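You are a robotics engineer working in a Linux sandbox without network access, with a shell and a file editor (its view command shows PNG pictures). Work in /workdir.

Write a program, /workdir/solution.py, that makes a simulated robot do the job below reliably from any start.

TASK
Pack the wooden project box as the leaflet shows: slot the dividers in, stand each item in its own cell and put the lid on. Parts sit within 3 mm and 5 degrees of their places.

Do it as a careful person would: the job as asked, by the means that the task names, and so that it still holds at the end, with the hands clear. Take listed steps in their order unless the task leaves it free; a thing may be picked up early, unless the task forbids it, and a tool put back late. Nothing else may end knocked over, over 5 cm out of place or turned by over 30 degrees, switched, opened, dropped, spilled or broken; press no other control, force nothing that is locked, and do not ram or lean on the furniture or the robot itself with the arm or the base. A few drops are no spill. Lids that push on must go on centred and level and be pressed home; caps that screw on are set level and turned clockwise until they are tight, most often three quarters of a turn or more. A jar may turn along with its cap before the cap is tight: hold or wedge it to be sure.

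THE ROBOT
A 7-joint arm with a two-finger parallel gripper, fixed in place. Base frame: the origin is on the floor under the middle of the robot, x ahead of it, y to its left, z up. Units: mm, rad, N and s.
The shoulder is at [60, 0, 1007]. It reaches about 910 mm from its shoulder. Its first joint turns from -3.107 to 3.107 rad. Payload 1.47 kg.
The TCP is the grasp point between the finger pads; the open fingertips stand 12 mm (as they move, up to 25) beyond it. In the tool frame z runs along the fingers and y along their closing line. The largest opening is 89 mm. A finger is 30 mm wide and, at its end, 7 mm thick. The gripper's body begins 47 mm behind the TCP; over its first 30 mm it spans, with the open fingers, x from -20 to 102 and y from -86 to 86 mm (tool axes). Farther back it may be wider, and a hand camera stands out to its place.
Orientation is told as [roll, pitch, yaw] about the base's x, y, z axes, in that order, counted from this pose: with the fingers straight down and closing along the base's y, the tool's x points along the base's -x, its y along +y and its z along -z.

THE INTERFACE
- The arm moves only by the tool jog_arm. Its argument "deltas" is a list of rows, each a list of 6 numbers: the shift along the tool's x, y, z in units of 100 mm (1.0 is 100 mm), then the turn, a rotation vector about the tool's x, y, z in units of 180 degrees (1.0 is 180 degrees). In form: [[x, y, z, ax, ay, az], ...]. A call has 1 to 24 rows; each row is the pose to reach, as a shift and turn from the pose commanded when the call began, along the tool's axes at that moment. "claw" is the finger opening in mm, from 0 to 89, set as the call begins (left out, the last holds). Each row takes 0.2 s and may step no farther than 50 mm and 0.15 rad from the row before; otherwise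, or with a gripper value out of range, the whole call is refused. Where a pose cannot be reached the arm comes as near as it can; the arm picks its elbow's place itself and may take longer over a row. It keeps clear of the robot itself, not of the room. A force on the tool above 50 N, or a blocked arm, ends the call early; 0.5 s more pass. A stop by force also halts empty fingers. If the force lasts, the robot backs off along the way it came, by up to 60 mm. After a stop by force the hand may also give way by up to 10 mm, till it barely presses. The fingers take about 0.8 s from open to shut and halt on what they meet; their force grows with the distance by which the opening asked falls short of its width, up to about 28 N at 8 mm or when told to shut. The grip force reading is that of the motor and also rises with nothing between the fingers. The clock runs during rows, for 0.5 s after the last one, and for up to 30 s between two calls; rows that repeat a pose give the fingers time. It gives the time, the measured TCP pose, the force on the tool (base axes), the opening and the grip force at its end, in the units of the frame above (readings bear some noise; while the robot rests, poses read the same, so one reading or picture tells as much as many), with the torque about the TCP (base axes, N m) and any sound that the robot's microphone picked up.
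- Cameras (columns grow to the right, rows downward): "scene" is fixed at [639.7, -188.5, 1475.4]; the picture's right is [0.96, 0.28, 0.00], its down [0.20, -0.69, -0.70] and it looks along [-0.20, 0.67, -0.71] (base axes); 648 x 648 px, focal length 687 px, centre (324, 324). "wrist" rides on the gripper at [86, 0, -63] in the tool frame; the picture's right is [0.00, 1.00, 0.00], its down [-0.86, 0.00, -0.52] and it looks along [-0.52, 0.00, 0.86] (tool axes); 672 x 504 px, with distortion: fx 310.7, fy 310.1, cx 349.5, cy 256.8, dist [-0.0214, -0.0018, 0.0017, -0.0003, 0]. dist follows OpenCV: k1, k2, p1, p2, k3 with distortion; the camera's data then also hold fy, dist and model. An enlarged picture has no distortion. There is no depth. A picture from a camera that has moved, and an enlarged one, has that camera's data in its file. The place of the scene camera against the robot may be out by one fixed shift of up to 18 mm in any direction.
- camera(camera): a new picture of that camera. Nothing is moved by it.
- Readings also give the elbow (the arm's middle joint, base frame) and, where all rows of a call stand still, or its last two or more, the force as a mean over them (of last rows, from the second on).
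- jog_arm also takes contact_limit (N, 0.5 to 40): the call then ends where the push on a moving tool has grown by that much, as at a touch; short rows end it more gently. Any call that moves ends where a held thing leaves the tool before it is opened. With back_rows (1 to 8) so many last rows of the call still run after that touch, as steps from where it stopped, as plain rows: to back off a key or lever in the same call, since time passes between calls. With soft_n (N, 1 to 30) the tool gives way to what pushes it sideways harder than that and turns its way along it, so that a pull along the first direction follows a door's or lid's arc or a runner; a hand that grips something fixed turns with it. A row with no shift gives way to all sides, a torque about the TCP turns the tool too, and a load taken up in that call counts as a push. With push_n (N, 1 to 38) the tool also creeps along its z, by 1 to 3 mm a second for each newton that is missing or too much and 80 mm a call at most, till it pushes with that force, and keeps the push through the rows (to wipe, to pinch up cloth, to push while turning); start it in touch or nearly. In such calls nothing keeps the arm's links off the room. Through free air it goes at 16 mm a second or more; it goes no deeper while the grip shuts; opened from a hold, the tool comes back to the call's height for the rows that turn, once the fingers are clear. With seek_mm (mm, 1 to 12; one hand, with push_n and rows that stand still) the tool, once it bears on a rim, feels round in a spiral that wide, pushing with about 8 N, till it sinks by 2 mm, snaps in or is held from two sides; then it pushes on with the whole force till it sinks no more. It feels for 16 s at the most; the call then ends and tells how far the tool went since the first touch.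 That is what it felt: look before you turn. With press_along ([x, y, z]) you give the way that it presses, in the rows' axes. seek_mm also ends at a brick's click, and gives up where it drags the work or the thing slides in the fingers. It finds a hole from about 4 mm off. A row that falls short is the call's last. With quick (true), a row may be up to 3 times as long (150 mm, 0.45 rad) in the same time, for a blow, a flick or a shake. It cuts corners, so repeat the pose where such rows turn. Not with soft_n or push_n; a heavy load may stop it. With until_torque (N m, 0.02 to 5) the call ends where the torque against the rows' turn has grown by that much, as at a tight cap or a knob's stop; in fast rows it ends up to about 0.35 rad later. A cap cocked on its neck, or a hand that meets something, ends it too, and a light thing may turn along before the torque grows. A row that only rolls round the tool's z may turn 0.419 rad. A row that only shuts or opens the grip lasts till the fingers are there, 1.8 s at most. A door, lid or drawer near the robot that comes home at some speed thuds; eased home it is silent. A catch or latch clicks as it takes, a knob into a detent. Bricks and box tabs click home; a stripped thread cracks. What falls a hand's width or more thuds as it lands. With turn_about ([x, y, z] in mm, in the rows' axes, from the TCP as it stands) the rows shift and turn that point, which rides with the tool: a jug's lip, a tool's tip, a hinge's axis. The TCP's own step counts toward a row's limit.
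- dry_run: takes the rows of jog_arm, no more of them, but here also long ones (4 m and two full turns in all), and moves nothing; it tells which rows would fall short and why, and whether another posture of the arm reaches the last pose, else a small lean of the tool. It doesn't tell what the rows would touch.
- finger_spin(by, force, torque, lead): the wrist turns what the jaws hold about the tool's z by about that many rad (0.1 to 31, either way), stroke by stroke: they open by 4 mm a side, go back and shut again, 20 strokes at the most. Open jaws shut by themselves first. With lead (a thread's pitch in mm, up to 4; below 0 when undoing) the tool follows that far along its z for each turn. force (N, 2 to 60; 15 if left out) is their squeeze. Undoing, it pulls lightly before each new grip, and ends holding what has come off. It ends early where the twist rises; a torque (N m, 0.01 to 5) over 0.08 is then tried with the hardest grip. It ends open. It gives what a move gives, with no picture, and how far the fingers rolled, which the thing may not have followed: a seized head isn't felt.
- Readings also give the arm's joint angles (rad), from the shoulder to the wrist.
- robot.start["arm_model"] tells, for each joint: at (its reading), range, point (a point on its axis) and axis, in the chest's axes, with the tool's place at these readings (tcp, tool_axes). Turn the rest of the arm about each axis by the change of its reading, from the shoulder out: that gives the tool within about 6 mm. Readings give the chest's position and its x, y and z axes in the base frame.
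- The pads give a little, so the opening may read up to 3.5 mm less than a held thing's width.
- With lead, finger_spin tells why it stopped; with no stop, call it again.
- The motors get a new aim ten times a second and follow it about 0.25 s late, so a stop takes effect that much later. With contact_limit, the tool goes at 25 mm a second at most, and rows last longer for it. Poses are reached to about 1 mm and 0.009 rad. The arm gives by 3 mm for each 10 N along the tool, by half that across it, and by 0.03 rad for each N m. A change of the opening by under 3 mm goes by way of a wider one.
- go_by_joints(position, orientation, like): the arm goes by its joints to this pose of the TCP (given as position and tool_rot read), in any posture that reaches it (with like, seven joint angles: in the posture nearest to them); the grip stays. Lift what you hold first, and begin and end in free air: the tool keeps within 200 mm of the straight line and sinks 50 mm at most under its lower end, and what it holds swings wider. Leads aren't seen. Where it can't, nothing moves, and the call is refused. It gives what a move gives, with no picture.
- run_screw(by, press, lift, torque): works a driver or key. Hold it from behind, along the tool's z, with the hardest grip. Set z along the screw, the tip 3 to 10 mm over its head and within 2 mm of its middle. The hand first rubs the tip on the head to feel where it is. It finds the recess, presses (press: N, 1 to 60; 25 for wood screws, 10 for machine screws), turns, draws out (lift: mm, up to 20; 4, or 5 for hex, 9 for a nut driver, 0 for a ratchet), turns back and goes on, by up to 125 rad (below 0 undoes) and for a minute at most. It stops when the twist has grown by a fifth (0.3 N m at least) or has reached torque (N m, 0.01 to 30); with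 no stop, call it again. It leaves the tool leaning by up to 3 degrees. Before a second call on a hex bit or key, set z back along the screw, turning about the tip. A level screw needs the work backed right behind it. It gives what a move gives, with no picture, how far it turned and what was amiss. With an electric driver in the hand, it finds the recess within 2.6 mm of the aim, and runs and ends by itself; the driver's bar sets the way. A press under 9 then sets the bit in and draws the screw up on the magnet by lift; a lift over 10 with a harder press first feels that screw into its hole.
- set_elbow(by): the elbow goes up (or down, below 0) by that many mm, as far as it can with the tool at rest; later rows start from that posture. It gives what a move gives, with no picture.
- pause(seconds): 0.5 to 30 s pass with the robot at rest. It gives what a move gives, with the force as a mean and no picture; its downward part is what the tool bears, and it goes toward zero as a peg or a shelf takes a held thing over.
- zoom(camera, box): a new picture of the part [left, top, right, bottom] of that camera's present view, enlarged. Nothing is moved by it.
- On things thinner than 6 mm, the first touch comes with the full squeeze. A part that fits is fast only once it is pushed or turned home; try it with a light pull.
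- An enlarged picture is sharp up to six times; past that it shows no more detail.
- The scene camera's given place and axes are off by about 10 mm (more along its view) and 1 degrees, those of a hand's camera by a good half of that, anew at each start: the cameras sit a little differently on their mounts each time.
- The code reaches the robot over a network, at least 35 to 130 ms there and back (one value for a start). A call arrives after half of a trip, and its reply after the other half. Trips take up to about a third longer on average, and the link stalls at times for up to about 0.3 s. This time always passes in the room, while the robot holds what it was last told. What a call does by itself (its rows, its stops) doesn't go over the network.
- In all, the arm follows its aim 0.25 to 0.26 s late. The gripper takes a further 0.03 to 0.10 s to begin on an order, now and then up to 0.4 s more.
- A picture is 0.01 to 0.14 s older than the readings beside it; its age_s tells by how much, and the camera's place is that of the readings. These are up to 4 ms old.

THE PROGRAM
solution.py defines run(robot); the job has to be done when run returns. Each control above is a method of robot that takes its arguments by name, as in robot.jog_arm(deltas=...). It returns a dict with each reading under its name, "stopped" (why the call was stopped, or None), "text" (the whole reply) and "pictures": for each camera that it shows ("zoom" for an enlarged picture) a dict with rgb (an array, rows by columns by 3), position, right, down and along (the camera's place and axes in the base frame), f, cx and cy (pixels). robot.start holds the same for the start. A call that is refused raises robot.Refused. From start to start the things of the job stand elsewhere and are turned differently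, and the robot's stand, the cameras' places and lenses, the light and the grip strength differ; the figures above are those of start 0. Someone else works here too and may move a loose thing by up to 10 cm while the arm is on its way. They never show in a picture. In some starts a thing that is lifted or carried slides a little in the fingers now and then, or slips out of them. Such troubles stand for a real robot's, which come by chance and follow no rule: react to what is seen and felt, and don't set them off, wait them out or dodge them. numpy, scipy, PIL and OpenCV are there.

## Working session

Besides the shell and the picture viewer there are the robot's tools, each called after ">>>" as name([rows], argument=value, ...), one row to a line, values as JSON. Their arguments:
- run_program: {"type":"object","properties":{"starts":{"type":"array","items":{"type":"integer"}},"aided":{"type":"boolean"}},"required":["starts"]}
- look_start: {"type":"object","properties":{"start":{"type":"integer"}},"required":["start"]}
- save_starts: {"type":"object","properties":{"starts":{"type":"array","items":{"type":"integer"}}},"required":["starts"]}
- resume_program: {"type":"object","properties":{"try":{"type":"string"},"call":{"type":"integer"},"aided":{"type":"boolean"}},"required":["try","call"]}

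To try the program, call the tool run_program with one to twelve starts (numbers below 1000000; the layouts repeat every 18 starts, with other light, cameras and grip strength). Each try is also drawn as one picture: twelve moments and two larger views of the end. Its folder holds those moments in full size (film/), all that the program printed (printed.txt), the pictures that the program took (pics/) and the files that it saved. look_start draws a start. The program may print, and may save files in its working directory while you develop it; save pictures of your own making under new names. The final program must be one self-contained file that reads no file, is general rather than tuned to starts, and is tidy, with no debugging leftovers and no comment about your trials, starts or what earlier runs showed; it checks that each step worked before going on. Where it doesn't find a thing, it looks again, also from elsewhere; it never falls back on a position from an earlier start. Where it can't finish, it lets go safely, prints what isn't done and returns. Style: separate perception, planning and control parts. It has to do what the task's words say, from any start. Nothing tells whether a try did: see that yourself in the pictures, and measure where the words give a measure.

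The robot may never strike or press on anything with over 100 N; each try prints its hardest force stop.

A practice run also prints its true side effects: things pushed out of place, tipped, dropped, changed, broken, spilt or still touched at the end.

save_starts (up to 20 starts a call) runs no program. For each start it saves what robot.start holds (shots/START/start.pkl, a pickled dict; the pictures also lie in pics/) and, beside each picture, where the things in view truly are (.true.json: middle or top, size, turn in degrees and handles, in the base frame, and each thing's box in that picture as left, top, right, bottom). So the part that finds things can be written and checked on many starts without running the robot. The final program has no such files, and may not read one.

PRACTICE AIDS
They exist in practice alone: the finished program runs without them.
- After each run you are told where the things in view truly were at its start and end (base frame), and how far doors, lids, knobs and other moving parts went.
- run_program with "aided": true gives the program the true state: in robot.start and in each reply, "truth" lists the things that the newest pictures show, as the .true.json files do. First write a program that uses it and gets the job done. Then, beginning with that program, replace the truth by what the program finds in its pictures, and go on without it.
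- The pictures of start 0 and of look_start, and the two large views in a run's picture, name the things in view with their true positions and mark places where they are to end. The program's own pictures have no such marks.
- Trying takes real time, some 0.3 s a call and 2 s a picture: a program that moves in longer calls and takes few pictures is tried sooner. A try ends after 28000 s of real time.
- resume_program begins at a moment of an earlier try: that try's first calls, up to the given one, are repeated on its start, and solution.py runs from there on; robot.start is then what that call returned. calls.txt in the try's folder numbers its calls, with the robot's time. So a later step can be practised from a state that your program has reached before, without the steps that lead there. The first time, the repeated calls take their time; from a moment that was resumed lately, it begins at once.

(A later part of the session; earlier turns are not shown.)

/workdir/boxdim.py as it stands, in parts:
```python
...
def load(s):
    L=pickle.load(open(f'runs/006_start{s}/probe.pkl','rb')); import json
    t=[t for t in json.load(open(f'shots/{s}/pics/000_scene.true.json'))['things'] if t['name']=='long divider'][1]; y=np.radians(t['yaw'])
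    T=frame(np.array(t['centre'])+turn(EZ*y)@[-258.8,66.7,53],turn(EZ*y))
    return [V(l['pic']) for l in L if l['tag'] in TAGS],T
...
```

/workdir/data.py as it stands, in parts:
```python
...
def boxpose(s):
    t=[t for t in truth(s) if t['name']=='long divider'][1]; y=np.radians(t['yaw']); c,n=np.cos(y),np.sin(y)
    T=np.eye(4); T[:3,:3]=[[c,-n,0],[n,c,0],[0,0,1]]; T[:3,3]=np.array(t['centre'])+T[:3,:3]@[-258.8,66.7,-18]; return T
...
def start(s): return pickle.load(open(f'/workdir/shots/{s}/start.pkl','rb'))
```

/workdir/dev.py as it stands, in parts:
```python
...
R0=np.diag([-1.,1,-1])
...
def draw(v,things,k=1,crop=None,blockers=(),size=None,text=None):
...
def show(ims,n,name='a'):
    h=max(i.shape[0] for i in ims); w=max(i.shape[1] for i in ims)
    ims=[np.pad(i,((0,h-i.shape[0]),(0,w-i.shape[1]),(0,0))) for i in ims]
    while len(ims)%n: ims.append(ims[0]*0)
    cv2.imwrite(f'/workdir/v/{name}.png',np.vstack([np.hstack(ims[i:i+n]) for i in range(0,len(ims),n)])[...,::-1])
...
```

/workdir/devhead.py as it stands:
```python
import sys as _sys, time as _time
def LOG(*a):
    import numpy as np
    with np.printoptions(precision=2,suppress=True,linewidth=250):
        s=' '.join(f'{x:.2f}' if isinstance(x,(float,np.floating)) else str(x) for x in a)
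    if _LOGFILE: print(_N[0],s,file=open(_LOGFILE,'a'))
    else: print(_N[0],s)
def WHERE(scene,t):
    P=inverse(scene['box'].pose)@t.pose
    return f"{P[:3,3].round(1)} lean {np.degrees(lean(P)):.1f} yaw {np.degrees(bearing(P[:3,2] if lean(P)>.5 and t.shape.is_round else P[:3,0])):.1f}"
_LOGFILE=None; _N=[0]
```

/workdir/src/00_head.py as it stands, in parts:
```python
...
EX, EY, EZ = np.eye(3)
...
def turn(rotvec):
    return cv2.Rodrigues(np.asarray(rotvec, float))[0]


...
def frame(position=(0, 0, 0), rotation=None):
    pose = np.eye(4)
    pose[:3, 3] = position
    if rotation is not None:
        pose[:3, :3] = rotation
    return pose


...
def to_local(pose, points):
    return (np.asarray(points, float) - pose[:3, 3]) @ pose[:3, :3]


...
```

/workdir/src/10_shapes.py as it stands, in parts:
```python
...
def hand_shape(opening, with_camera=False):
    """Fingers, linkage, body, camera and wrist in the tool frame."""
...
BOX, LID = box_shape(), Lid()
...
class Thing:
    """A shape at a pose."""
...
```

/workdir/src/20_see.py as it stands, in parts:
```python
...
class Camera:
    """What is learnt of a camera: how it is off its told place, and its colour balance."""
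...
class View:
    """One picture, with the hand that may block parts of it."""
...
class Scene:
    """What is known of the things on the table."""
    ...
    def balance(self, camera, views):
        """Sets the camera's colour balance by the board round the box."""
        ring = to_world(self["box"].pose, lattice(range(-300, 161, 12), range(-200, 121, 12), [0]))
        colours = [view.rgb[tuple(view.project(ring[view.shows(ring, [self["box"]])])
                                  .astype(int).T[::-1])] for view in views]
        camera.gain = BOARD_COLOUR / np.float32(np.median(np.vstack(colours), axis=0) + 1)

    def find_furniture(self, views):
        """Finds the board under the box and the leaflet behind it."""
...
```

```bash
cd /workdir && cat dev.py data.py; ls; ls runs runs/007_start8
```

```text
import glob,sys,time,pickle,json
for _f in ['/workdir/devhead.py']+sorted(glob.glob('/workdir/src/*.py')): exec(compile(open(_f).read(),_f,'exec'))
from data import *
np.set_printoptions(suppress=True,linewidth=200,precision=2)
R0=np.diag([-1.,1,-1])
def pviews(s,tags,cam=None):
    if cam is None:
        cam=Camera(5,.01); cam.error=np.array(MOUNTS[s])*[1,1,1,.01,.01,.01]
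    out=[]
    for l in probe(s):
        if l['tag'] in tags or l['tag'].rstrip('0123456789') in tags:
            v=View(l['pic'],cam,Thing(hand_shape(round(l['opening'])),frame(l['pos'],Rotation.from_euler('xyz',l['rot']).as_matrix()@R0))); v.tag=l['tag']; v.truth=l['truth']; out.append(v)
    return out
def draw(v,things,k=1,crop=None,blockers=(),size=None,text=None):
    o=np.zeros(2)
    if crop is not None:
        c=v.project(crop[0]); r=crop[1]*v.f/to_local(v.pose,crop[0])[2]; k=size/(2*r); o=c-r; sz=(size,size)
    else: sz=tuple(int(x) for x in v.size*k)
    im=cv2.warpAffine(v.rgb,np.array([[k,0,-k*o[0]],[0,k,-k*o[1]]],float),sz,flags=cv2.INTER_CUBIC)
    for t in things:
        for p in (v.project(v.edges_of(t,lambda p:v.shows(p,blockers))[0])-o)*k:
            cv2.circle(im,(int(round(p[0])),int(round(p[1]))),1 if min(sz)>400 else 0,(0,255,0),-1)
    if text: cv2.putText(im,text,(3,13),0,.45,(255,255,255),1)
    return im
def show(ims,n,name='a'):
    h=max(i.shape[0] for i in ims); w=max(i.shape[1] for i in ims)
    ims=[np.pad(i,((0,h-i.shape[0]),(0,w-i.shape[1]),(0,0))) for i in ims]
    while len(ims)%n: ims.append(ims[0]*0)
    cv2.imwrite(f'/workdir/v/{name}.png',np.vstack([np.hstack(ims[i:i+n]) for i in range(0,len(ims),n)])[...,::-1])
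def true_items(s):
    T=[t for t in truth(s) if 'divider' not in t['name']]; out={}
    for (name,shape,_),t in zip(ITEMS,T):
        if not t['tilt']: out[name]=Thing(shape,frame([*t['centre'][:2],t['foot_top_z'][0]]))
    return out
def cal(s):
    cam=Camera(5,.01); cam.error,P=pickle.load(open(f'/workdir/v/cal{s}.pkl','rb')); return cam,Thing(BOX,P)
def world(s):
    W=Scene(); sh=dict(box=BOX,board=BOARD,table=TABLE,leaflet=LEAFLET,rack=EMPTY_RACK); sh.update({n:p[0] for n,p in PARTS.items()})
    W.things={n:Thing(sh[n],P) for n,P in pickle.load(open(f'/workdir/v/world{s}.pkl','rb')).items()}; return W
def dry(W,P,quiet=True):
    for n in PARTS:
        for k in range(4):
            t=time.time()
            try: m=P.next_move(n)
            except Trouble: print(n,'NO MOVE',time.time()-t); W.things[n]=Thing(W[n].shape,W.place_of(n)); break
            W.things[n]=Thing(W[n].shape,m.target); d=lambda s:f"tilt {np.degrees(np.arccos(-s.tool[2,2].clip(-1,1))):.0f} roll {np.degrees(s.tool[2,1]):.0f} tw {np.degrees(P.arm.twist(s.tool)):.0f} op {s.opening:.0f} c {s.cost:.2f}"
            done=W.in_box(m.target[:3,3])
            if not(quiet and done and n!='lid'): print(f"  {n:16} w {m.grip.width:.0f} g {m.grip.cost:.2f} | {d(m.pick)} | {d(m.place)} | {WHERE(W,W[n])} {time.time()-t:.1f}s")
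            if done: break
import pickle,json,numpy as np
MOUNTS={3:[-5.29,-0.07,1.97,-0.82,0.64,0.26],6:[-3.31,-4.47,1.61,-0.09,0.02,0.47],8:[-2.65,-0.98,-0.78,0.51,-0.73,-0.04],10:[-3.39,-3.18,-5.35,0.24,-0.02,-0.4],13:[3.6,-3.7,-1.5,0.33,1.2,0.25],17:[6.17,-1.44,-8.07,0.62,0.25,-0.35]}
def truth(s): return json.load(open(f'/workdir/shots/{s%18}/pics/000_scene.true.json'))['things']
def boxpose(s):
    t=[t for t in truth(s) if t['name']=='long divider'][1]; y=np.radians(t['yaw']); c,n=np.cos(y),np.sin(y)
    T=np.eye(4); T[:3,:3]=[[c,-n,0],[n,c,0],[0,0,1]]; T[:3,3]=np.array(t['centre'])+T[:3,:3]@[-258.8,66.7,-18]; return T
def probe(s): return pickle.load(open(f'/workdir/runs/006_start{s}/probe.pkl','rb'))
def start(s): return pickle.load(open(f'/workdir/shots/{s}/start.pkl','rb'))
ba0.py
boxdim.py
build.py
d.py
data.py
dev.py
devhead.py
devtail.py
k.py
meas.py
pics
probe_lib.py
runs
shots
solution.py
src
start0
tile.py
v
runs:
002_start0
003_start0
004_start0
005_start0
006_start10
006_start13
006_start17
006_start3
006_start6
006_start8
007_start8

runs/007_start8:
calls.txt
film
film.png
log.txt
pics
printed.txt
rec.pkl
solution.py
```

```bash
cd /workdir && grep -v "   jog" runs/007_start8/log.txt | cut -c1-200; cat runs/007_start8/printed.txt | head -40
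```

```text
26 box [621.98 261.26 749.84] 134.95 0.84 [-2.54 -0.35 -1.74  0.65 -0.79  0.  ]
26 find red bottle 0.57 [439.9 185.1  -9. ] lean 0.0 yaw -135.0
26 find orange bottle 0.68 [ 3.587e+02 -8.000e-01  2.000e-01] lean 0.0 yaw -135.0
26 find blue bottle 0.58 [152.8  49.2  -0.5] lean 0.0 yaw -135.0
26 find black bottle 0.65 [-29.7 143.5  -0.6] lean 0.0 yaw -135.0
26 find cream spool 0.64 [219.7  96.1  -0.3] lean 0.0 yaw -135.0
26 find green spool 0.66 [444.6  71.1  -9.1] lean 0.0 yaw -135.0
26 find purple spool 0.69 [199.9 -53.8  -0.3] lean 0.0 yaw -135.0
26 find teal spool 0.69 [291.9 191.4  -0. ] lean 0.0 yaw -135.0
26 find edge slicker 0.62 [ 56.7 201.3  -0.4] lean 0.0 yaw -135.0
26 find beeswax stick 0.78 [291.9 -79.7  -0. ] lean 0.0 yaw -135.0
26 find rivet tin 0.69 [3.716e+02 2.052e+02 1.000e-01] lean 0.0 yaw -135.0
26 find leather stamp 0.48 [438.7 -48.7  -8.9] lean 0.0 yaw -135.0
26 find lid 0.61 [-274.9  -50.4    0.4] lean 0.0 yaw -0.0
36 confirm long divider 1 0.63 [-259.8   65.7   -1.5] lean 0.0 yaw 179.9
36 move long divider 1 w 3.00 tilt 0.00 0.00 cost 0.85 to [-0. 25.  5.] lean 0.0 yaw -180.0
38 confirm long divider 1 0.71 [-259.8   65.7   -1.5] lean 0.0 yaw 179.9
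45 grip long divider 1 2.90 3.00
49 hold long divider 1 0.73 0.41 [0.1  0.   0.36] [-0.   -0.13  0.  ]
59 work [0.32 0.12 1.66] -1.66
60 pressed [ 0.03 -0.3   1.66] [ 0.8 -0.8  1.7]
64 confirm long divider 1 0.66 [-0.4 25.   4.8] lean 0.0 yaw 180.0
71 confirm long divider 2 0.60 [-259.9   96.7   -1.1] lean 0.0 yaw 180.0
71 move long divider 2 w 3.00 tilt 0.00 0.00 cost 0.85 to [ -0. -25.   5.] lean 0.0 yaw -180.0
73 confirm long divider 2 0.68 [-260.2   96.7   -1.2] lean 0.0 yaw 180.0
76 grip long divider 2 2.90 3.00
80 hold long divider 2 0.64 0.42 [-0.19 -0.   -0.11] [-0.   -0.29  0.  ]
88 work [ -0.2    0.77 -32.85] 32.85
90 work [0.43 0.84 1.35] -1.35
91 pressed [0.64 0.77 1.35] [-0.8 -0.6  3. ]
95 confirm long divider 2 0.62 [ -1.7 -25.    4.9] lean 0.0 yaw -180.0
102 confirm short divider 1 0.78 [-260.2  127.8   -1.1] lean 0.0 yaw -180.0
102 move short divider 1 w 3.00 tilt 0.00 0.00 cost 0.74 to [-52.   0.   5.] lean 0.0 yaw -90.0
104 confirm short divider 1 0.09 [-261.5  145.4   -1.1] lean 0.0 yaw 175.1
109 find short divider 1 0 None
109 TROUBLE short divider 1 it was not found
119 find short divider 1 0 None
119 TROUBLE short divider 1 it was not found
125 find short divider 1 0 None
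125 TROUBLE short divider 1 it was not found
135 confirm short divider 2 0.76 [-260.3  158.8   -1. ] lean 0.0 yaw 180.0
135 move short divider 2 w 3.00 tilt 0.00 0.00 cost 0.08 to [0. 0. 5.] lean 0.0 yaw -90.0
137 confirm short divider 2 0.07 [-261.9  176.3   -1. ] lean 0.0 yaw 174.3
142 find short divider 2 0 None
142 TROUBLE short divider 2 it was not found
148 find short divider 2 0 None
148 TROUBLE short divider 2 it was not found
154 find short divider 2 0 None
154 TROUBLE short divider 2 it was not found
164 confirm short divider 3 0.80 [-260.2  189.9   -1. ] lean 0.0 yaw -180.0
164 move short divider 3 w 3.00 tilt 0.00 0.00 cost 0.70 to [52.  0.  5.] lean 0.0 yaw -90.0
166 confirm short divider 3 0.03 [-260.  207.   -1.] lean 0.0 yaw 173.4
171 find short divider 3 0 None
171 TROUBLE short divider 3 it was not found
177 find short divider 3 0 None
177 TROUBLE short divider 3 it was not found
183 find short divider 3 0 None
183 TROUBLE short divider 3 it was not found
185 move red bottle w 23.20 tilt 0.00 0.00 cost 1.20 to [-78.  50.   5.] lean 0.0 yaw -130.0
189 confirm red bottle 0.70 [440.2 184.3  -8.9] lean 0.0 yaw -135.0
193 grip red bottle 22.70 23.20
197 hold red bottle 0.78 0.49 [ 0.17  0.2  -0.83] [-0.03 -0.86 -0.  ]
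202 stand [ 0.2  -0.07  0.19]
205 confirm red bottle 0.67 [-78.7  50.7   5.1] lean 0.0 yaw -130.0
205 move orange bottle w 23.20 tilt 0.00 0.00 cost 0.21 to [-26.  50.   5.] lean 0.0 yaw -90.0
207 confirm orange bottle 0.68 [ 3.592e+02 -1.700e+00  1.000e-01] lean 0.0 yaw -135.0
210 grip orange bottle 23.00 23.20
214 hold orange bottle 0.85 0.46 [ 0.71  0.24 -0.72] [-0.01 -0.86 -0.  ]
218 stand [ 0.18  0.21 -0.05]
221 confirm orange bottle 0.69 [-26.   50.1   5.1] lean 0.0 yaw -90.0
221 move blue bottle w 23.20 tilt 0.00 0.00 cost 0.22 to [26. 50.  5.] lean 0.0 yaw -90.0
223 confirm blue bottle 0.70 [152.8  48.3  -0.5] lean 0.0 yaw -135.0
226 grip blue bottle 22.80 23.20
229 hold blue bottle 0.86 0.46 [ 0.2   0.12 -1.2 ] [ 0.05 -0.96  0.  ]
235 stand [ 0.56 -0.15 -0.58]
238 confirm blue bottle 0.72 [25.5 50.2  5.1] lean 0.0 yaw -90.0
238 move black bottle w 23.20 tilt 0.00 0.00 cost 1.21 to [78. 50.  5.] lean 0.0 yaw -130.0
240 confirm black bottle 0.70 [-30.3 142.3  -0.5] lean 0.0 yaw -135.0
243 grip black bottle 23.00 23.20
246 hold black bottle 0.89 0.55 [ 0.23  0.11 -0.92] [ 0.05 -0.36  0.  ]
249 stand [ 0.75 -0.13 -0.26]
252 confirm black bottle 0.60 [78.7 49.2  5. ] lean 0.0 yaw -130.0
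252 move cream spool w 34.00 tilt 0.00 0.00 cost 0.84 to [-78.   0.   5.] lean 0.0 yaw -170.0
254 confirm cream spool 0.64 [ 2.198e+02  9.560e+01 -2.000e-01] lean 0.0 yaw -135.0
258 grip cream spool 34.40 34.00
262 hold cream spool 0.80 0.42 [-1.41  0.02  0.09] [-0.1  -3.59 -0.02]
267 stand [ 0.19 -0.15 -0.26]
270 confirm cream spool 0.62 [-78.1   0.3   5. ] lean 0.0 yaw -170.0
270 move green spool w 34.00 tilt 0.00 0.00 cost 0.49 to [-26.   0.   5.] lean 0.0 yaw -90.0
272 confirm green spool 0.73 [444.3  70.5  -9.1] lean 0.0 yaw -135.0
278 grip green spool 34.70 34.00
282 hold green spool 0.88 0.44 [-0.6   0.05 -0.3 ] [ 0.05 -3.06  0.01]
284 stand [ 0.02  0.41 -0.3 ]
287 confirm green spool 0.59 [-26.    0.1   5.1] lean 0.0 yaw -90.0
287 move purple spool w 34.00 tilt 0.00 0.00 cost 0.49 to [26.  0.  5.] lean 0.0 yaw -90.0
289 confirm purple spool 0.70 [ 1.999e+02 -5.410e+01 -1.000e-01] lean 0.0 yaw -135.0
292 grip purple spool 0.10 34.00
292 TROUBLE purple spool the fingers did not close on it
294 move purple spool w 34.00 tilt 0.00 0.00 cost 0.49 to [26.  0.  5.] lean 0.0 yaw -90.0
296 confirm purple spool 0.02 [ 2.182e+02 -5.320e+01 -1.000e-01] lean 0.0 yaw -135.0
301 find purple spool 0.73 [-24.6  -0.1  -0. ] lean 0.0 yaw -135.0
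301 TROUBLE purple spool it had been moved
303 TROUBLE purple spool the hand cannot get at it
305 move teal spool w 34.00 tilt 0.00 0.00 cost 0.94 to [78.  0.  5.] lean 0.0 yaw -180.0
309 confirm teal spool 0.76 [2.918e+02 1.909e+02 1.000e-01] lean 0.0 yaw -135.0
313 grip teal spool 34.30 34.00
317 hold teal spool 0.88 0.31 [ 0.05  0.05 -0.52] [ 0.08 -0.19  0.  ]
321 stand [-0.05  0.03  0.31]
324 confirm teal spool 0.71 [78.1 -0.1  5.1] lean 0.0 yaw -180.0
324 move edge slicker w 17.60 tilt 0.00 0.00 cost 0.92 to [-78. -50.   5.] lean 0.0 yaw -90.0
326 confirm edge slicker 0.72 [ 56.8 200.9  -0.3] lean 0.0 yaw -135.0
330 grip edge slicker 18.00 17.60
333 hold edge slicker 0.60 0.53 [-0.36 -0.01 -0.1 ] [ 0.14 -0.59  0.  ]
338 stand [ 1.61 -0.51 -0.04]
341 confirm edge slicker 0.60 [-79.8 -50.8   5. ] lean 0.0 yaw -90.0
341 move beeswax stick w 32.00 tilt 0.00 0.00 cost 0.03 to [-26. -50.   5.] lean 0.0 yaw -90.0
343 confirm beeswax stick 0.80 [ 2.921e+02 -7.990e+01 -2.000e-01] lean 0.0 yaw -135.0
349 grip beeswax stick 32.00 32.00
353 hold beeswax stick 0.83 0.62 [ 0.52 -0.01 -0.09] [ 0.03  0.03 -0.  ]
356 stand [ 1.01  1.46 -0.02]
359 confirm beeswax stick 0.74 [-25.6 -52.4   4.9] lean 0.0 yaw -90.0
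359 move rivet tin w 36.00 tilt 0.00 0.00 cost 0.53 to [ 26. -50.   5.] lean 0.0 yaw -90.0
361 confirm rivet tin 0.78 [371.8 205.1   0. ] lean 0.0 yaw -135.0
365 grip rivet tin 35.90 36.00
369 hold rivet tin 0.91 0.43 [-0.7   0.11  0.63] [-0.03 -0.66 -0.  ]
375 stand [-0.87 -0.27 -0.05]
378 confirm rivet tin 0.67 [ 26.4 -49.3   5. ] lean 0.0 yaw -90.0
378 move leather stamp w 17.60 tilt 0.00 0.00 cost 1.39 to [ 78. -50.   5.] lean 0.0 yaw -90.0
380 confirm leather stamp 0.67 [438.9 -48.9  -8.8] lean 0.0 yaw -135.0
385 grip leather stamp 17.50 17.60
389 hold leather stamp 0.82 0.42 [ 1.    0.27 -1.74] [-0.05  0.2   0.  ]
395 stand [0.6  0.17 0.16]
398 confirm leather stamp 0.43 [ 77.4 -49.7   5.1] lean 0.0 yaw -90.0
403 confirm lid 0.73 [-275.   -50.4   -0.5] lean 0.0 yaw 0.0
403 move lid w 23.00 tilt 30.00 30.00 cost 1.54 to [ 0.   0.  65.2] lean 0.0 yaw -180.0
405 confirm lid 0.66 [-274.9  -50.    -0.4] lean 0.0 yaw 0.0
413 grip lid 23.50 23.00
417 hold lid 0.74 0.55 [0.13 0.05 0.23] [-0.01 -0.13 -0.07]
425 work [ 1.92 -0.14 -2.99] 3.55
427 work [0.18 0.26 0.62] -0.45
428 pressed [0.09 0.26 0.57] [-2.  -0.9  3.9]
432 confirm lid 0.66 [-0.3  0.5 64.8] lean 0.0 yaw 179.8
432 cpu 113.76
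short divider 1: it was not found
short divider 1: it was not found
short divider 1: it was not found
short divider 2: it was not found
short divider 2: it was not found
short divider 2: it was not found
short divider 3: it was not found
short divider 3: it was not found
short divider 3: it was not found
purple spool: the fingers did not close on it
purple spool: it had been moved
purple spool: the hand cannot get at it
Not done: ['short divider 1', 'short divider 2', 'short divider 3', 'purple spool']
```

```bash
cd /workdir && awk '$1>=28 && $1<=75' runs/007_start8/log.txt | cut -c1-230; head -20 runs/007_start8/calls.txt | cut -c1-200
```

```text
28    jog 94.40 2 {} [ 449.9  181.4 1101.7] err [-0.2  0.1 -0.2] [2. 1. 1.] F [ 0.7  0.5 -0.2] [0.01, 0.0, 0.01] w 88.70 0.10 q [1.  1.8 0.3 1.5]   
30    jog 102.20 24 {} [728.2  37.8 925.6] err [-0.7 -1.1  0.7] [ 0.  1. -2.] F [-0.1 -0.2 -0.8] [-0.01, -0.01, -0.01] w 88.70 0.10 q [0.  0.9 0.1 1.5]   
31    jog 103.60 4 {} [737.   34.1 919. ] err [-0.5 -0.3 -0.4] [-4.  1. -6.] F [-0.1  1.1 -0.7] [-0.02, -0.02, 0.0] w 88.70 0.00 q [0.  0.8 0.1 1.5]   
33    jog 109.10 24 {} [720.3  31.6 915.7] err [0.2 0.1 1.2] [-2. -3. -4.] F [-0.4 -0.2  0.1] [-0.02, -0.02, 0.01] w 88.70 0.10 q [-0.3  1.5  0.2  0.9]   
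34    jog 114.50 24 {} [698.9  27.5 908.6] err [ 0.5 -0.3  0.1] [-2. -2. -1.] F [0.2 0.9 0.4] [0.02, 0.01, -0.01] w 88.70 0.10 q [-0.9  2.   0.3  0.3]   
35    jog 116.30 5 {} [697.7  27.9 908.3] err [-0.1  0.2 -0. ] [-5. -2. -0.] F [0.2 0.4 0.2] [-0.01, 0.02, 0.01] w 88.70 0.00 q [-0.9  2.   0.4  0.3]   
36 confirm long divider 1 0.63 [-259.8   65.7   -1.5] lean 0.0 yaw 179.9
36 move long divider 1 w 3.00 tilt 0.00 0.00 cost 0.85 to [-0. 25.  5.] lean 0.0 yaw -180.0
37    jog 119.40 11 {} [758.   31.4 872.5] err [-1.   0.4 -0.6] [1. 1. 2.] F [ 0.4  0.3 -0.8] [-0.01, -0.01, -0.01] w 20.40 0.00 q [-0.5  0.8  0.5  1.4]   
38 confirm long divider 1 0.71 [-259.8   65.7   -1.5] lean 0.0 yaw 179.9
39    jog 121.30 6 {} [758.4  31.7 823.9] err [-0.6  0.7  0.8] [1. 1. 2.] F [-0.6 -0.3  0.4] [-0.01, 0.02, -0.01] w 20.40 0.00 q [-0.5  0.9  0.5  1.3]   
40    jog 122.10 1 {} [758.8  30.9 823.5] err [-0.7  0.4  0.9] [1. 1. 2.] F [ 0.6 -0.1  0.3] [0.0, 0.0, 0.01] w 20.40 0.00 q [-0.5  0.9  0.5  1.3]   
41    jog 124.30 8 {'contact_limit': 5} [759.3  30.3 788. ] err [-0.2 -0.2  0.4] [1. 1. 2.] F [-0.3 -0.5  0.2] [0.02, 0.0, 0.04] w 20.40 0.10 q [-0.5  0.9  0.5  1.2]   
42    jog 125.00 1 {} [759.3  30.3 788.3] err [-0.  -0.7  0.6] [1. 1. 2.] F [ 0.4 -0.8  0.5] [0.0, -0.02, 0.02] w 20.40 0.10 q [-0.5  0.9  0.5  1.2]   
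43    jog 125.80 1 {} [759.2  31.5 787.2] err [ 0.  -0.  -0.4] [1. 1. 2.] F [-0.4  0.3 -0.4] [0.0, -0.02, 0.0] w 20.40 0.00 q [-0.5  0.9  0.5  1.2]   
44    jog 126.60 1 {} [759.   31.2 788.5] err [-0.   0.   0.3] [1. 1. 2.] F [-0.4  0.   0.4] [0.0, 0.0, 0.0] w 20.40 0.00 q [-0.5  0.9  0.5  1.2]   
45    jog 128.20 3 {} [759.   31.2 788.4] err [-0.   0.   0.2] [1. 1. 2.] F [-0.09 -0.05 -0.02] [0.01, -0.01, 0.01] w 2.90 25.50 q [-0.5  0.9  0.5  1.2]   
45 grip long divider 1 2.90 3.00
46    jog 130.40 8 {} [760.   31.6 872.6] err [ 1.   0.4 -0.6] [1. 1. 2.] F [ 0.6  0.2 -0.4] [0.0, 0.03, 0.01] w 2.90 25.30 q [-0.5  0.8  0.4  1.4]   
47    jog 135.90 24 {} [604.5 243.6 882.7] err [ 0.3 -0.1  0.6] [ 0. -0.  1.] F [ 0.  -0.1 -0.5] [0.0, 0.03, 0.05] w 2.90 25.50 q [-0.6  1.6  0.3  1.1]   
49 hold long divider 1 0.73 0.41 [0.1  0.   0.36] [-0.   -0.13  0.  ]
50    jog 137.60 4 {} [604.1 244.3 864.2] err [-0.1  0.6  0.1] [-3.  0.  1.] F [ 0.  -1.  -0.8] [0.01, 0.01, 0.01] w 2.90 25.30 q [-0.6  1.6  0.4  1. ]   
51    jog 138.30 1 {} [603.5 242.5 864.3] err [-0.7 -0.8  0.3] [ 0. -0.  1.] F [-0.1 -0.3 -0.3] [0.0, 0.02, 0.0] w 2.90 25.30 q [-0.6  1.6  0.4  1. ]   
52    jog 139.10 1 {} [604.8 243.6 864.3] err [ 0.1 -0.5  0.5] [ 0. -0.  1.] F [1.3 0.7 0.6] [-0.03, 0.0, 0.0] w 2.90 25.20 q [-0.6  1.6  0.4  1. ]   
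53    jog 139.90 1 {} [603.9 244.6 862.9] err [-0.3  0.4 -0.7] [ 0. -0.  1.] F [ 0.  -0.1 -0.1] [0.0, 0.04, 0.0] w 2.90 25.20 q [-0.6  1.6  0.4  1. ]   
54    jog 140.70 1 {} [604.3 243.2 864. ] err [-0.1 -0.4 -0.4] [ 0. -0.  1.] F [0.3 0.  0.4] [0.01, -0.01, -0.02] w 2.90 24.80 q [-0.6  1.6  0.4  1. ]   
55    jog 141.50 1 {} [604.  244.2 864. ] err [-0.3  0.2 -0.5] [ 0. -0.  1.] F [ 0.8  0.1 -0.9] [0.01, 0.0, 0.0] w 2.90 24.70 q [-0.6  1.6  0.4  1. ]   
56    jog 142.20 1 {} [604.1 244.1 864. ] err [-0.3  0.5 -0.5] [ 0. -0.  1.] F [ 0.5 -0.4 -1.1] [-0.01, -0.01, 0.02] w 2.90 25.20 q [-0.6  1.6  0.4  1. ]   
57    jog 147.60 24 {'contact_limit': 2.5} [604.2 243.2 829.2] err [-0.2 -0.4  0. ] [-1. -1.  1.] F [1.2 1.2 0.5] [0.01, -0.04, 0.03] w 2.90 25.10 q [-0.6  1.6  0.4  1. ]   
58    jog 153.00 24 {'contact_limit': 2.5} [604.2 243.2 793.8] err [-0.2 -0.4 -0.1] [ 0. -0.  1.] F [-0.5  0.  -1.1] [-0.04, -0.01, 0.01] w 2.90 25.00 q [-0.5  1.7  0.4  0.9]   
59    jog 154.20 1 {'contact_limit': 2.5} [604.3 243.4 793.2] err [-0.1 -0.2  0.1] [ 0. -0.  1.] F [-0.1 -0.3 -0.4] [-0.03, 0.04, -0.01] w 2.90 24.90 q [-0.5  1.7  0.4  0.9] stopped in row 1: the force on the tool changed by as mu
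59 work [0.32 0.12 1.66] -1.66
60    jog 155.00 1 {} [604.4 243.9 793.2] err [-0.   0.3  0.8] [ 0. -0.  1.] F [ 0.8 -0.8  1.7] [0.07, 0.08, -0.01] w 2.90 25.20 q [-0.5  1.7  0.4  0.9]   
60 pressed [ 0.03 -0.3   1.66] [ 0.8 -0.8  1.7]
61    jog 155.90 2 {} [604.  244.2 795.4] err [-0.4  0.6  0.5] [ 0. -0.  1.] F [-0.4 -0.7 -0.5] [0.01, 0.01, 0.01] w 2.90 25.30 q [-0.5  1.7  0.4  0.9]   
62    jog 157.30 3 {} [604.  244.2 795.3] err [-0.4  0.6  0.4] [ 0. -0.  1.] F [ 0.37 -0.16 -0.09] [-0.01, -0.04, -0.01] w 12.90 0.10 q [-0.5  1.7  0.4  0.9]   
63    jog 159.50 8 {} [604.4 244.5 880.5] err [-0.   0.9  0.6] [ 0. -0.  1.] F [ 0.2 -0.5  0.4] [0.01, 0.02, 0.0] w 12.90 0.10 q [-0.6  1.6  0.3  1.1]   
64 confirm long divider 1 0.66 [-0.4 25.   4.8] lean 0.0 yaw 180.0
65    jog 165.10 24 {} [671.6 104.1 904.6] err [-0.8  0.2  0.6] [-2. -0.  2.] F [ 0.4  0.6 -0.8] [-0.01, 0.03, 0.01] w 88.80 0.10 q [-0.2  1.4  0.2  1.2]   
66    jog 169.50 19 {} [715.3  15.3 919.1] err [-0.2  0.3 -0.2] [-3.  1. -4.] F [-0.1  0.7  0.9] [0.0, 0.0, 0.0] w 88.80 0.00 q [0.  1.  0.1 1.4]   
68    jog 175.20 24 {} [698.4  11.4 914.7] err [0.3 0.4 0.2] [3. 1. 0.] F [ 0.9  0.5 -0.1] [0.0, 0.02, 0.01] w 88.80 0.00 q [-0.4  1.6  0.2  0.8]   
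69    jog 180.60 24 {} [676.3   5.4 909. ] err [-0.1 -0.5  0.5] [ 1. -1. -1.] F [ 0.8 -0.1 -0.4] [-0.02, -0.02, -0.05] w 88.80 0.00 q [-0.9  2.1  0.3  0.2]   
70    jog 182.10 5 {} [676.5   5.7 908.6] err [ 0.7 -0.1  0.3] [-3. -3. -1.] F [ 0.2 -0.1  0.2] [-0.03, -0.02, 0.02] w 88.80 0.00 q [-0.9  2.1  0.4  0.2]   
71 confirm long divider 2 0.60 [-259.9   96.7   -1.1] lean 0.0 yaw 180.0
71 move long divider 2 w 3.00 tilt 0.00 0.00 cost 0.85 to [ -0. -25.   5.] lean 0.0 yaw -180.0
72    jog 185.20 11 {} [737.2   8.3 874. ] err [ 0.  -0.7  0.6] [-2. -2.  1.] F [-0.3  0.7 -0.5] [0.0, -0.01, 0.03] w 20.90 0.00 q [-0.6  1.1  0.5  1.3]   
73 confirm long divider 2 0.68 [-260.2   96.7   -1.2] lean 0.0 yaw 180.0
74    jog 187.10 6 {} [737.3   9.8 823.9] err [0.1 0.8 0.5] [-2. -2.  1.] F [-0.5  0.4 -0.3] [0.02, 0.02, -0.01] w 20.90 0.10 q [-0.6  1.1  0.5  1.2]   
75    jog 189.30 8 {'contact_limit': 5} [736.8   9.1 788.2] err [-0.4  0.1 -0.2] [-2. -2.  1.] F [0.5 0.8 0.3] [0.01, 0.01, -0.02] w 20.90 0.00 q [-0.5  1.2  0.5  1.1]   
1 0.1 s zoom
2 4.6 s go_by_joints
3 8.8 s jog_arm
4 8.9 s zoom
5 11.8 s jog_arm
6 11.9 s zoom
7 15.5 s jog_arm
8 15.7 s zoom
9 19.3 s jog_arm
10 19.4 s zoom
11 22.4 s jog_arm
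12 22.5 s zoom
13 28.8 s jog_arm
14 30.2 s jog_arm
15 30.3 s zoom
16 32.7 s jog_arm
17 32.8 s zoom
18 38.3 s jog_arm
19 39.6 s jog_arm
20 39.7 s zoom
```

```bash
cd /workdir && cat >> dev.py <<'EOF'
def rec(run):
    out=[]; f=open(glob.glob(f'/workdir/runs/{run}*/rec.pkl')[0],'rb')
    while True:
        try: out.append(pickle.load(f))
        except Exception: return out
def rpose(R,n):
    while 'position' not in R[n][2]: n-=1
    r=R[n][2]; return frame(r['position'],Rotation.from_euler('xyz',r['tool_rot']).as_matrix()@R0), r['opening']
def rview(R,n,cam):
    p=dict(R[n][2]['pictures']['zoom']); p['rgb']=cv2.imdecode(p['rgb'],-1); P,o=rpose(R,n)
    return View(p,cam,Thing(hand_shape(round(o),R[n][1]['camera']=='scene'),P))
def zooms(R,a,b): return [n for n in range(a,min(b+1,len(R))) if R[n][0]=='zoom']
EOF
cat > k.py <<'EOF'
from dev import *
R=rec('007_start8'); print(zooms(R,285,302)); print(R[301][2].keys()); print(R[301][2]['text'][:600])
cam=Camera(5,.01); cam.error=np.array([-2.54,-0.35,-1.74,.0065,-.0079,0])
W=Scene(); W.things['box']=Thing(BOX,frame([621.98,261.26,749.84],turn(np.radians(134.95)*EZ)))
wide=[rview(R,n,cam) for n in zooms(R,3,12)]; W.balance(cam,wide); W.find_furniture(wide)
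V=[rview(R,n,cam) for n in zooms(R,289,303)]
show([draw(v,[W['box']],.6) for v in V],3)
EOF
python3 k.py; awk '$1>=287 && $1<=305' runs/007_start8/log.txt | cut -c1-230
```

```text
[287, 289, 296, 299, 301]
dict_keys(['stopped', 'text', '0.94 times; it has an f, cx and cy of its own', 'pictures'])
0.94 times; it has an f, cx and cy of its own
287 confirm green spool 0.59 [-26.    0.1   5.1] lean 0.0 yaw -90.0
287 move purple spool w 34.00 tilt 0.00 0.00 cost 0.49 to [26.  0.  5.] lean 0.0 yaw -90.0
288    jog 619.10 14 {} [518.3 440.2 887.2] err [-0.5 -0.5 -1. ] [-1.  2. -1.] F [-0.2 -0.4  0. ] [0.01, -0.02, 0.02] w 51.70 0.10 q [ 0.3  1.4 -0.2  1.1]   
289 confirm purple spool 0.70 [ 1.999e+02 -5.410e+01 -1.000e-01] lean 0.0 yaw -135.0
290    jog 621.90 6 {} [518.7 441.2 838.7] err [-0.3  0.3  0.3] [-1.  2. -1.] F [-0.1  0.2 -0.7] [0.02, 0.02, 0.0] w 51.70 0.20 q [ 0.3  1.4 -0.2  1. ]   
291    jog 624.00 8 {'contact_limit': 5} [519.1 441.3 804.3] err [0.1 0.4 0.9] [-1.  2. -1.] F [0.  0.8 1. ] [0.02, 0.01, -0.01] w 51.70 0.10 q [ 0.3  1.4 -0.2  1. ]   
292    jog 625.80 3 {} [518.7 441.  804.8] err [-0.3  0.1  1.4] [ 0.  0. -1.] F [-0.32 -0.03 -0.01] [0.0, -0.01, -0.01] w 0.10 22.80 q [ 0.3  1.4 -0.2  1. ]   
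292 grip purple spool 0.10 34.00
292 TROUBLE purple spool the fingers did not close on it
293    jog 627.20 3 {} [518.6 441.1 804.7] err [-0.4  0.2  1.3] [ 0.  0. -1.] F [-0.04  0.01  0.  ] [-0.01, 0.01, -0.01] w 6.20 0.00 q [ 0.3  1.4 -0.2  1. ]   
294    jog 629.70 9 {} [518.4 439.9 908.7] err [-0.6 -1.   0.1] [ 0.  0. -1.] F [-0.5 -0.7  0.6] [-0.01, 0.0, -0.01] w 6.20 0.00 q [ 0.3  1.3 -0.2  1.2]   
294 move purple spool w 34.00 tilt 0.00 0.00 cost 0.49 to [26.  0.  5.] lean 0.0 yaw -90.0
295    jog 633.50 5 {} [519.  440.9 888.8] err [-0.  -0.   0.4] [ 0.  0. -1.] F [-0.3  0.9  0. ] [-0.02, -0.01, 0.0] w 52.30 0.00 q [ 0.3  1.4 -0.2  1.1]   
296 confirm purple spool 0.02 [ 2.182e+02 -5.320e+01 -1.000e-01] lean 0.0 yaw -135.0
297    jog 639.20 24 {} [632.2 271.7 988.6] err [ 0.  -0.1  0.7] [ 3.  0. -0.] F [ 0.4  0.7 -0.6] [-0.04, 0.01, 0.01] w 89.00 0.10 q [-0.1  1.3 -0.1  1.3]   
298    jog 644.20 22 {} [ 722.9  134.9 1069.1] err [-1.   0.1  0.6] [2. 2. 4.] F [-0.5 -0.6 -0.1] [0.01, 0.04, -0.03] w 89.00 0.00 q [-0.4  0.8  0.   1.5]   
300    jog 647.00 10 {} [ 682.1   53.  1016.5] err [-0.7 -0.6 -0.3] [ 4. -2.  3.] F [-0.1  0.1 -0.2] [-0.01, 0.0, -0.03] w 89.00 0.10 q [-0.5  1.3 -0.1  1.3]   
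301 find purple spool 0.73 [-24.6  -0.1  -0. ] lean 0.0 yaw -135.0
301 TROUBLE purple spool it had been moved
302    jog 648.80 3 {} [ 682.1   53.1 1016.4] err [-0.7 -0.5 -0.4] [ 3. -0.  3.] F [ 0.08 -0.13 -0.28] [0.0, 0.02, 0.01] w 89.00 0.00 q [-0.5  1.3 -0.1  1.3]   
303    jog 649.50 1 {} [ 682.1   53.1 1016.4] err [-0.7 -0.5 -0.4] [ 3. -0.  3.] F [ 0.06 -0.11  0.26] [-0.01, -0.02, -0.02] w 89.00 0.10 q [-0.5  1.3 -0.1  1.3]   
303 TROUBLE purple spool the hand cannot get at it
304    jog 680.70 3 {} [ 682.1   53.1 1016.4] err [-0.7 -0.5 -0.4] [ 3. -0.  3.] F [0.16 0.04 0.21] [-0.03, 0.01, 0.0] w 89.00 0.10 q [-0.5  1.3 -0.1  1.3]   
305    jog 681.50 1 {} [ 682.1   53.1 1016.4] err [-0.7 -0.5 -0.4] [ 3. -0.  3.] F [ 0.2  -0.11  0.23] [-0.02, 0.02, 0.03] w 89.00 0.10 q [-0.5  1.3 -0.1  1.3]   
305 move teal spool w 34.00 tilt 0.00 0.00 cost 0.94 to [78.  0.  5.] lean 0.0 yaw -180.0
```

View /workdir/v/a.png

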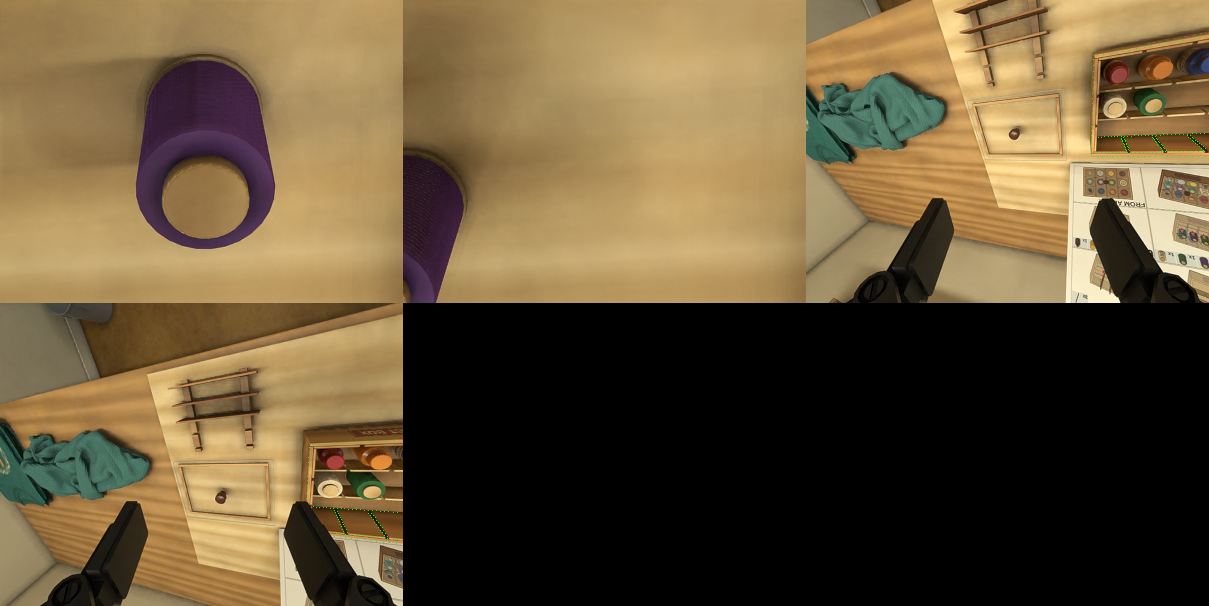

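```bash
cd /workdir && awk '($1>=333 && $1<=341) || ($1>=353 && $1<=359) || ($1>=85 && $1<=95)|| ($1>=417)' runs/007_start8/log.txt | cut -c1-200; cat > k.py <<'EOF'
from dev import *
for s in range(18):
    p=start(s)['pictures']['scene']; print(s,to_local(boxpose(s),p['position']),p['f'])
R=rec('007_start8')
for n in (51,52,53,54,55,56): print(R[n][2]['joint angles'])
print(R[45][2]['text'])
EOF
python3 k.py
```

```text
85    jog 203.40 1 {} [639.7 278.3 863.1] err [-0.2 -0.1  0.1] [ 3. -3.  1.] F [ 0.1  0.3 -0.2] [0.02, 0.01, 0.01] w 2.90 25.10 q [-0.6  1.3  0.4  1.1]   
86    jog 204.40 1 {} [639.9 280.5 864.5] err [0.1 1.5 1. ] [ 3. -3.  1.] F [ 0.3  0.1 -0.1] [0.03, 0.03, 0.01] w 2.90 24.80 q [-0.6  1.3  0.4  1.2]   
87    jog 205.20 1 {} [639.  278.6 863.5] err [-0.5  0.6  0.5] [ 3. -3.  1.] F [-1.2  0.7 -0.1] [-0.03, -0.01, 0.0] w 2.90 25.30 q [-0.6  1.3  0.4  1.1]   
88    jog 211.20 24 {'contact_limit': 2.5} [638.9 278.6 827.4] err [-0.6  0.6  0. ] [ 2. -1.  1.] F [ 0.6 -0.6 -0.5] [0.01, 0.01, 0.02] w 2.90 24.60 q [-0.5  1.4  0.4  1.1] stopped in row 24: the forc
88 work [ -0.2    0.77 -32.85] 32.85
89    jog 214.60 14 {} [639.6 278.1 825.7] err [0.1 0.1 0.3] [ 2. -1.  1.] F [-1.   0.6  0.8] [-0.03, -0.01, 0.0] w 2.90 24.80 q [-0.5  1.4  0.4  1.1]   
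90    jog 220.00 23 {'contact_limit': 2.5} [639.2 278.2 793.2] err [-0.3  0.2 -0.1] [ 3. -3.  1.] F [-0.3  0.2 -0.4] [-0.01, -0.01, 0.02] w 2.90 25.20 q [-0.5  1.4  0.5  1. ] stopped in row 23: the fo
90 work [0.43 0.84 1.35] -1.35
91    jog 221.20 3 {} [639.4 278.1 793.2] err [-0.1  0.1  2.2] [ 3. -3.  1.] F [-0.8 -0.6  3. ] [-0.07, 0.06, -0.02] w 2.90 24.90 q [-0.5  1.4  0.5  1. ]   
91 pressed [0.64 0.77 1.35] [-0.8 -0.6  3. ]
92    jog 222.20 2 {} [639.7 278.2 793.2] err [ 0.2  0.2 -0.3] [ 3. -3.  1.] F [0.8 0.5 0.8] [-0.02, -0.02, -0.03] w 2.90 25.50 q [-0.5  1.4  0.5  1. ]   
93    jog 223.50 3 {} [639.7 278.2 793.2] err [ 0.2  0.2 -0.3] [ 3. -3.  1.] F [ 0.02 -0.17 -0.07] [0.01, -0.01, 0.01] w 12.80 0.10 q [-0.5  1.4  0.5  1. ]   
94    jog 225.70 8 {} [639.3 277.8 879.4] err [-0.2 -0.2  0.9] [ 3. -3.  1.] F [-0.3 -0.6 -0.5] [0.01, -0.01, 0.03] w 12.80 0.00 q [-0.5  1.3  0.4  1.2]   
95 confirm long divider 2 0.62 [ -1.7 -25.    4.9] lean 0.0 yaw -180.0
333 hold edge slicker 0.60 0.53 [-0.36 -0.01 -0.1 ] [ 0.14 -0.59  0.  ]
334    jog 745.80 1 {} [713.2 241.4 906.6] err [ 0.  -0.3 -0.1] [-3. -3.  3.] F [ 0.2 -0.4 -0.6] [-0.02, -0.03, 0.0] w 18.00 27.50 q [-0.2  0.8  0.1  1.4]   
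335    jog 750.00 18 {'contact_limit': 6} [712.3 241.8 827.1] err [-0.9  0.1  0.4] [-3. -0.  3.] F [ 0.3  0.  -0.1] [0.01, -0.04, 0.0] w 18.00 27.90 q [-0.1  1.   0.1  1.2]   
336    jog 750.70 1 {} [711.6 241.5 826.4] err [-1.6  0.1  0.4] [-3. -0.  3.] F [ 0.7 -1.1  0.2] [-0.01, 0.02, 0.01] w 18.00 28.20 q [-0.1  1.   0.1  1.2]   
337    jog 751.50 1 {} [712.4 241.6 826.3] err [-1.4  0.3  0.5] [-3. -0.  3.] F [-0.4  0.1 -0.2] [-0.01, -0.03, 0.02] w 18.00 27.60 q [-0.1  1.   0.1  1.2]   
338    jog 753.40 7 {'contact_limit': 2.5} [714.  240.8 821.1] err [ 0.2 -0.5  0.1] [-3. -0.  3.] F [-1.   0.7 -0.5] [0.0, -0.02, -0.01] w 18.00 27.50 q [-0.1  1.   0.1  1.2] stopped in row 6: the for
338 stand [ 1.61 -0.51 -0.04]
339    jog 754.50 3 {} [713.3 240.8 821. ] err [-0.5 -0.5 -0. ] [-3. -0.  3.] F [-0.29  0.15  0.07] [0.0, 0.04, -0.01] w 20.90 0.10 q [-0.1  1.   0.1  1.2]   
340    jog 756.80 8 {} [712.7 240.5 905. ] err [-1.1 -0.8 -1. ] [-3. -0.  3.] F [-0.1 -0.5 -0.6] [0.05, -0.01, 0.0] w 20.90 0.00 q [-0.1  0.8  0.1  1.4]   
341 confirm edge slicker 0.60 [-79.8 -50.8   5. ] lean 0.0 yaw -90.0
341 move beeswax stick w 32.00 tilt 0.00 0.00 cost 0.03 to [-26. -50.   5.] lean 0.0 yaw -90.0
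353 hold beeswax stick 0.83 0.62 [ 0.52 -0.01 -0.09] [ 0.03  0.03 -0.  ]
354    jog 778.60 1 {} [675.4 278.4 899.7] err [-1.3  0.1 -0.1] [ 4.  1. -0.] F [ 0.7  0.  -0.6] [0.01, -0.01, 0.01] w 32.00 27.60 q [-0.1  1.   0.1  1.3]   
355    jog 782.80 18 {'contact_limit': 6} [675.7 277.9 819.4] err [-1.  -0.4 -0.4] [ 4.  1. -0.] F [ 0.1  0.  -0.4] [-0.02, -0.02, 0.0] w 32.00 27.80 q [-0.1  1.2  0.1  1.1]   
356    jog 784.80 7 {'contact_limit': 2.5} [676.5 279.4 814.4] err [-0.2  1.1 -0.1] [ 4.  1. -0.] F [ 0.6 -0.9  0.5] [0.0, -0.03, 0.0] w 32.00 27.80 q [-0.1  1.1  0.1  1.1] stopped in row 7: the force
356 stand [ 1.01  1.46 -0.02]
357    jog 786.20 3 {} [676.9 278.4 814.5] err [0.2 0.1 0. ] [ 4.  1. -0.] F [0.12 0.06 0.22] [0.03, 0.0, -0.01] w 41.30 0.10 q [-0.1  1.1  0.1  1.1]   
358    jog 788.40 8 {} [676.2 278.  899.7] err [-0.5 -0.3  0.2] [ 4.  1. -0.] F [-0.2 -0.4 -0.1] [0.02, 0.01, 0.0] w 41.30 0.10 q [-0.1  1.   0.1  1.3]   
359 confirm beeswax stick 0.74 [-25.6 -52.4   4.9] lean 0.0 yaw -90.0
359 move rivet tin w 36.00 tilt 0.00 0.00 cost 0.53 to [ 26. -50.   5.] lean 0.0 yaw -90.0
417 hold lid 0.74 0.55 [0.13 0.05 0.23] [-0.01 -0.13 -0.07]
418    jog 897.00 4 {} [613.8 260.6 864.8] err [-0.3 -0.7 -0.4] [-3. -0.  0.] F [-0.1 -0.9 -2. ] [0.0, 0.03, 0.03] w 23.50 27.60 q [-0.6  2.1 -0.1  0.2]   
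419    jog 897.70 1 {} [613.5 261.2 865.3] err [-0.9 -0.5 -0.3] [-3. -0.  0.] F [ 0.4 -0.2 -1.4] [0.01, 0.03, 0.0] w 23.50 27.50 q [-0.6  2.1 -0.1  0.2]   
420    jog 898.50 1 {} [613.5 261.3 865.2] err [-1.3 -0.5 -0.3] [-3. -0.  0.] F [ 0.5  0.7 -1.9] [0.03, 0.02, 0.02] w 23.50 27.70 q [-0.6  2.1 -0.1  0.2]   
421    jog 899.30 1 {} [614.4 262.  864.5] err [-0.9  0.3 -1.1] [-3. -0.  0.] F [ 0.4  0.2 -0.6] [0.01, 0.05, 0.0] w 23.50 28.10 q [-0.6  2.1 -0.1  0.2]   
422    jog 900.10 1 {} [614.5 261.9 865.1] err [-0.6  0.7 -1. ] [-3. -0.  0.] F [ 0.1  0.3 -2.3] [0.0, -0.02, -0.01] w 23.50 28.10 q [-0.6  2.1 -0.1  0.2]   
423    jog 900.90 1 {} [614.1 260.6 865.8] err [-0.7 -0.2 -0.4] [-2. -0.  1.] F [ 0.8 -0.4 -2.2] [0.02, -0.01, 0.02] w 23.50 28.10 q [-0.6  2.1 -0.1  0.2]   
424    jog 901.70 1 {} [613.9 261.5 865. ] err [-0.9  0.3 -0.8] [-3. -0.  0.] F [ 0.7 -0.3 -1. ] [0.01, 0.02, 0.0] w 23.50 27.60 q [-0.6  2.1 -0.1  0.2]   
425    jog 903.50 8 {'contact_limit': 2.5} [614.3 261.4 859.8] err [-0.5  0.2  0.1] [-3. -0.  0.] F [-0.3  0.7 -1.7] [0.02, 0.0, 0.01] w 23.50 28.20 q [-0.6  2.1 -0.1  0.2] stopped in row 6: the force
425 work [ 1.92 -0.14 -2.99] 3.55
426    jog 907.00 14 {} [614.7 260.7 859.2] err [-0.1 -0.5  0.1] [-4. -1. -4.] F [ 0.  -0.6 -1.3] [-0.05, -0.02, -0.1] w 23.50 28.50 q [-0.6  2.1 -0.1  0.2]   
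427    jog 908.60 4 {'contact_limit': 2.5} [614.6 261.  855.8] err [-0.2 -0.2 -0.1] [-2.  2. -2.] F [-0.1  0.2 -0.8] [-0.02, 0.11, -0.2] w 23.50 28.20 q [-0.6  2.1 -0.1  0.2] stopped in row 4: the for
427 work [0.18 0.26 0.62] -0.45
428    jog 910.10 4 {} [614.5 261.  855.8] err [-0.3 -0.2  3.2] [-2.  0. -2.] F [-2.  -0.9  3.9] [-0.04, 0.13, -0.19] w 23.50 27.90 q [-0.6  2.1 -0.1  0.2]   
428 pressed [0.09 0.26 0.57] [-2.  -0.9  3.9]
429    jog 911.10 2 {} [614.2 261.1 855.8] err [-0.6 -0.1 -0.8] [-3. -0. -0.] F [-0.5  0.8 -0.9] [0.0, -0.05, -0.01] w 23.50 27.90 q [-0.6  2.1 -0.1  0.2]   
430    jog 912.90 3 {} [614.6 261.1 856.2] err [-0.2 -0.1 -0.4] [-3. -0. -0.] F [-0.05  0.03 -0.41] [0.0, 0.0, -0.02] w 33.30 0.00 q [-0.6  2.1 -0.1  0.2]   
431    jog 915.00 8 {} [614.7 261.6 941.5] err [-0.1  0.4 -0.1] [-3. -0. -0.] F [ 1.  -0.7 -0.3] [0.04, 0.04, 0.03] w 33.30 0.10 q [-0.7  2.  -0.2  0.4]   
432 confirm lid 0.66 [-0.3  0.5 64.8] lean 0.0 yaw 179.8
432 cpu 113.76
0 [ 579.26 -356.47  726.4 ] 686.8
1 [-612.5 -361.2  858.5] 704.2
2 [ 587.68 -590.74 1172.1 ] 890.2
3 [-559.75 -318.57  875.3 ] 644.8
4 [-463.86 -427.75  911.  ] 768.8
5 [-958.2 -535.3  986.5] 890.2
6 [-528.07 -475.12  924.9 ] 637.7
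7 [-666.1 -563.5  693.5] 584.7
8 [ 619.85 -404.7   773.7 ] 721.1
9 [ 633.71 -451.37  741.3 ] 782.2
10 [-638.9 -489.   782.6] 644.2
11 [ 836.58 -612.8   911.8 ] 876.0
12 [ 520.15 -515.57  776.5 ] 755.5
13 [-547.23 -464.87  888.4 ] 652.0
14 [-1340.7  -583.1  1088.5] 890.2
15 [ 818.48 -734.99  885.6 ] 890.2
16 [ 666.87 -370.97  624.6 ] 694.3
17 [-580.68 -357.04  850.3 ] 712.5
[0.89, 0.599, -0.588, 1.623, 0.374, 1.035, 0.976]
[0.888, 0.602, -0.586, 1.616, 0.374, 1.037, 0.976]
[0.89, 0.604, -0.586, 1.618, 0.375, 1.035, 0.976]
[0.888, 0.602, -0.586, 1.618, 0.374, 1.037, 0.976]
[0.89, 0.602, -0.586, 1.618, 0.374, 1.037, 0.977]
[0.89, 0.602, -0.586, 1.618, 0.374, 1.037, 0.977]
time_s: 128.2
position: [759.0, 31.2, 788.4]
tool_rot: [0.0, -0.002, 2.356]
force: [-0.3, -0.4, -0.4]
mean force: [-0.09, -0.05, -0.02]
torque: [0.01, -0.01, 0.01]
opening: 2.9
grasp_force: 25.5
joint angles: [0.279, 1.107, -0.489, 0.932, 0.469, 1.196, 0.648]
elbow: [337.4, 52.7, 1097.6]
joints allow a turn about the tool's z of: [2.443, -4.014]
chest position: [0.2, -0.0, 1006.9]
chest axes: [[1.0, 0.0, 0.0], [0.0, 1.0, 0.0], [0.0, 0.0, 1.0]]
```

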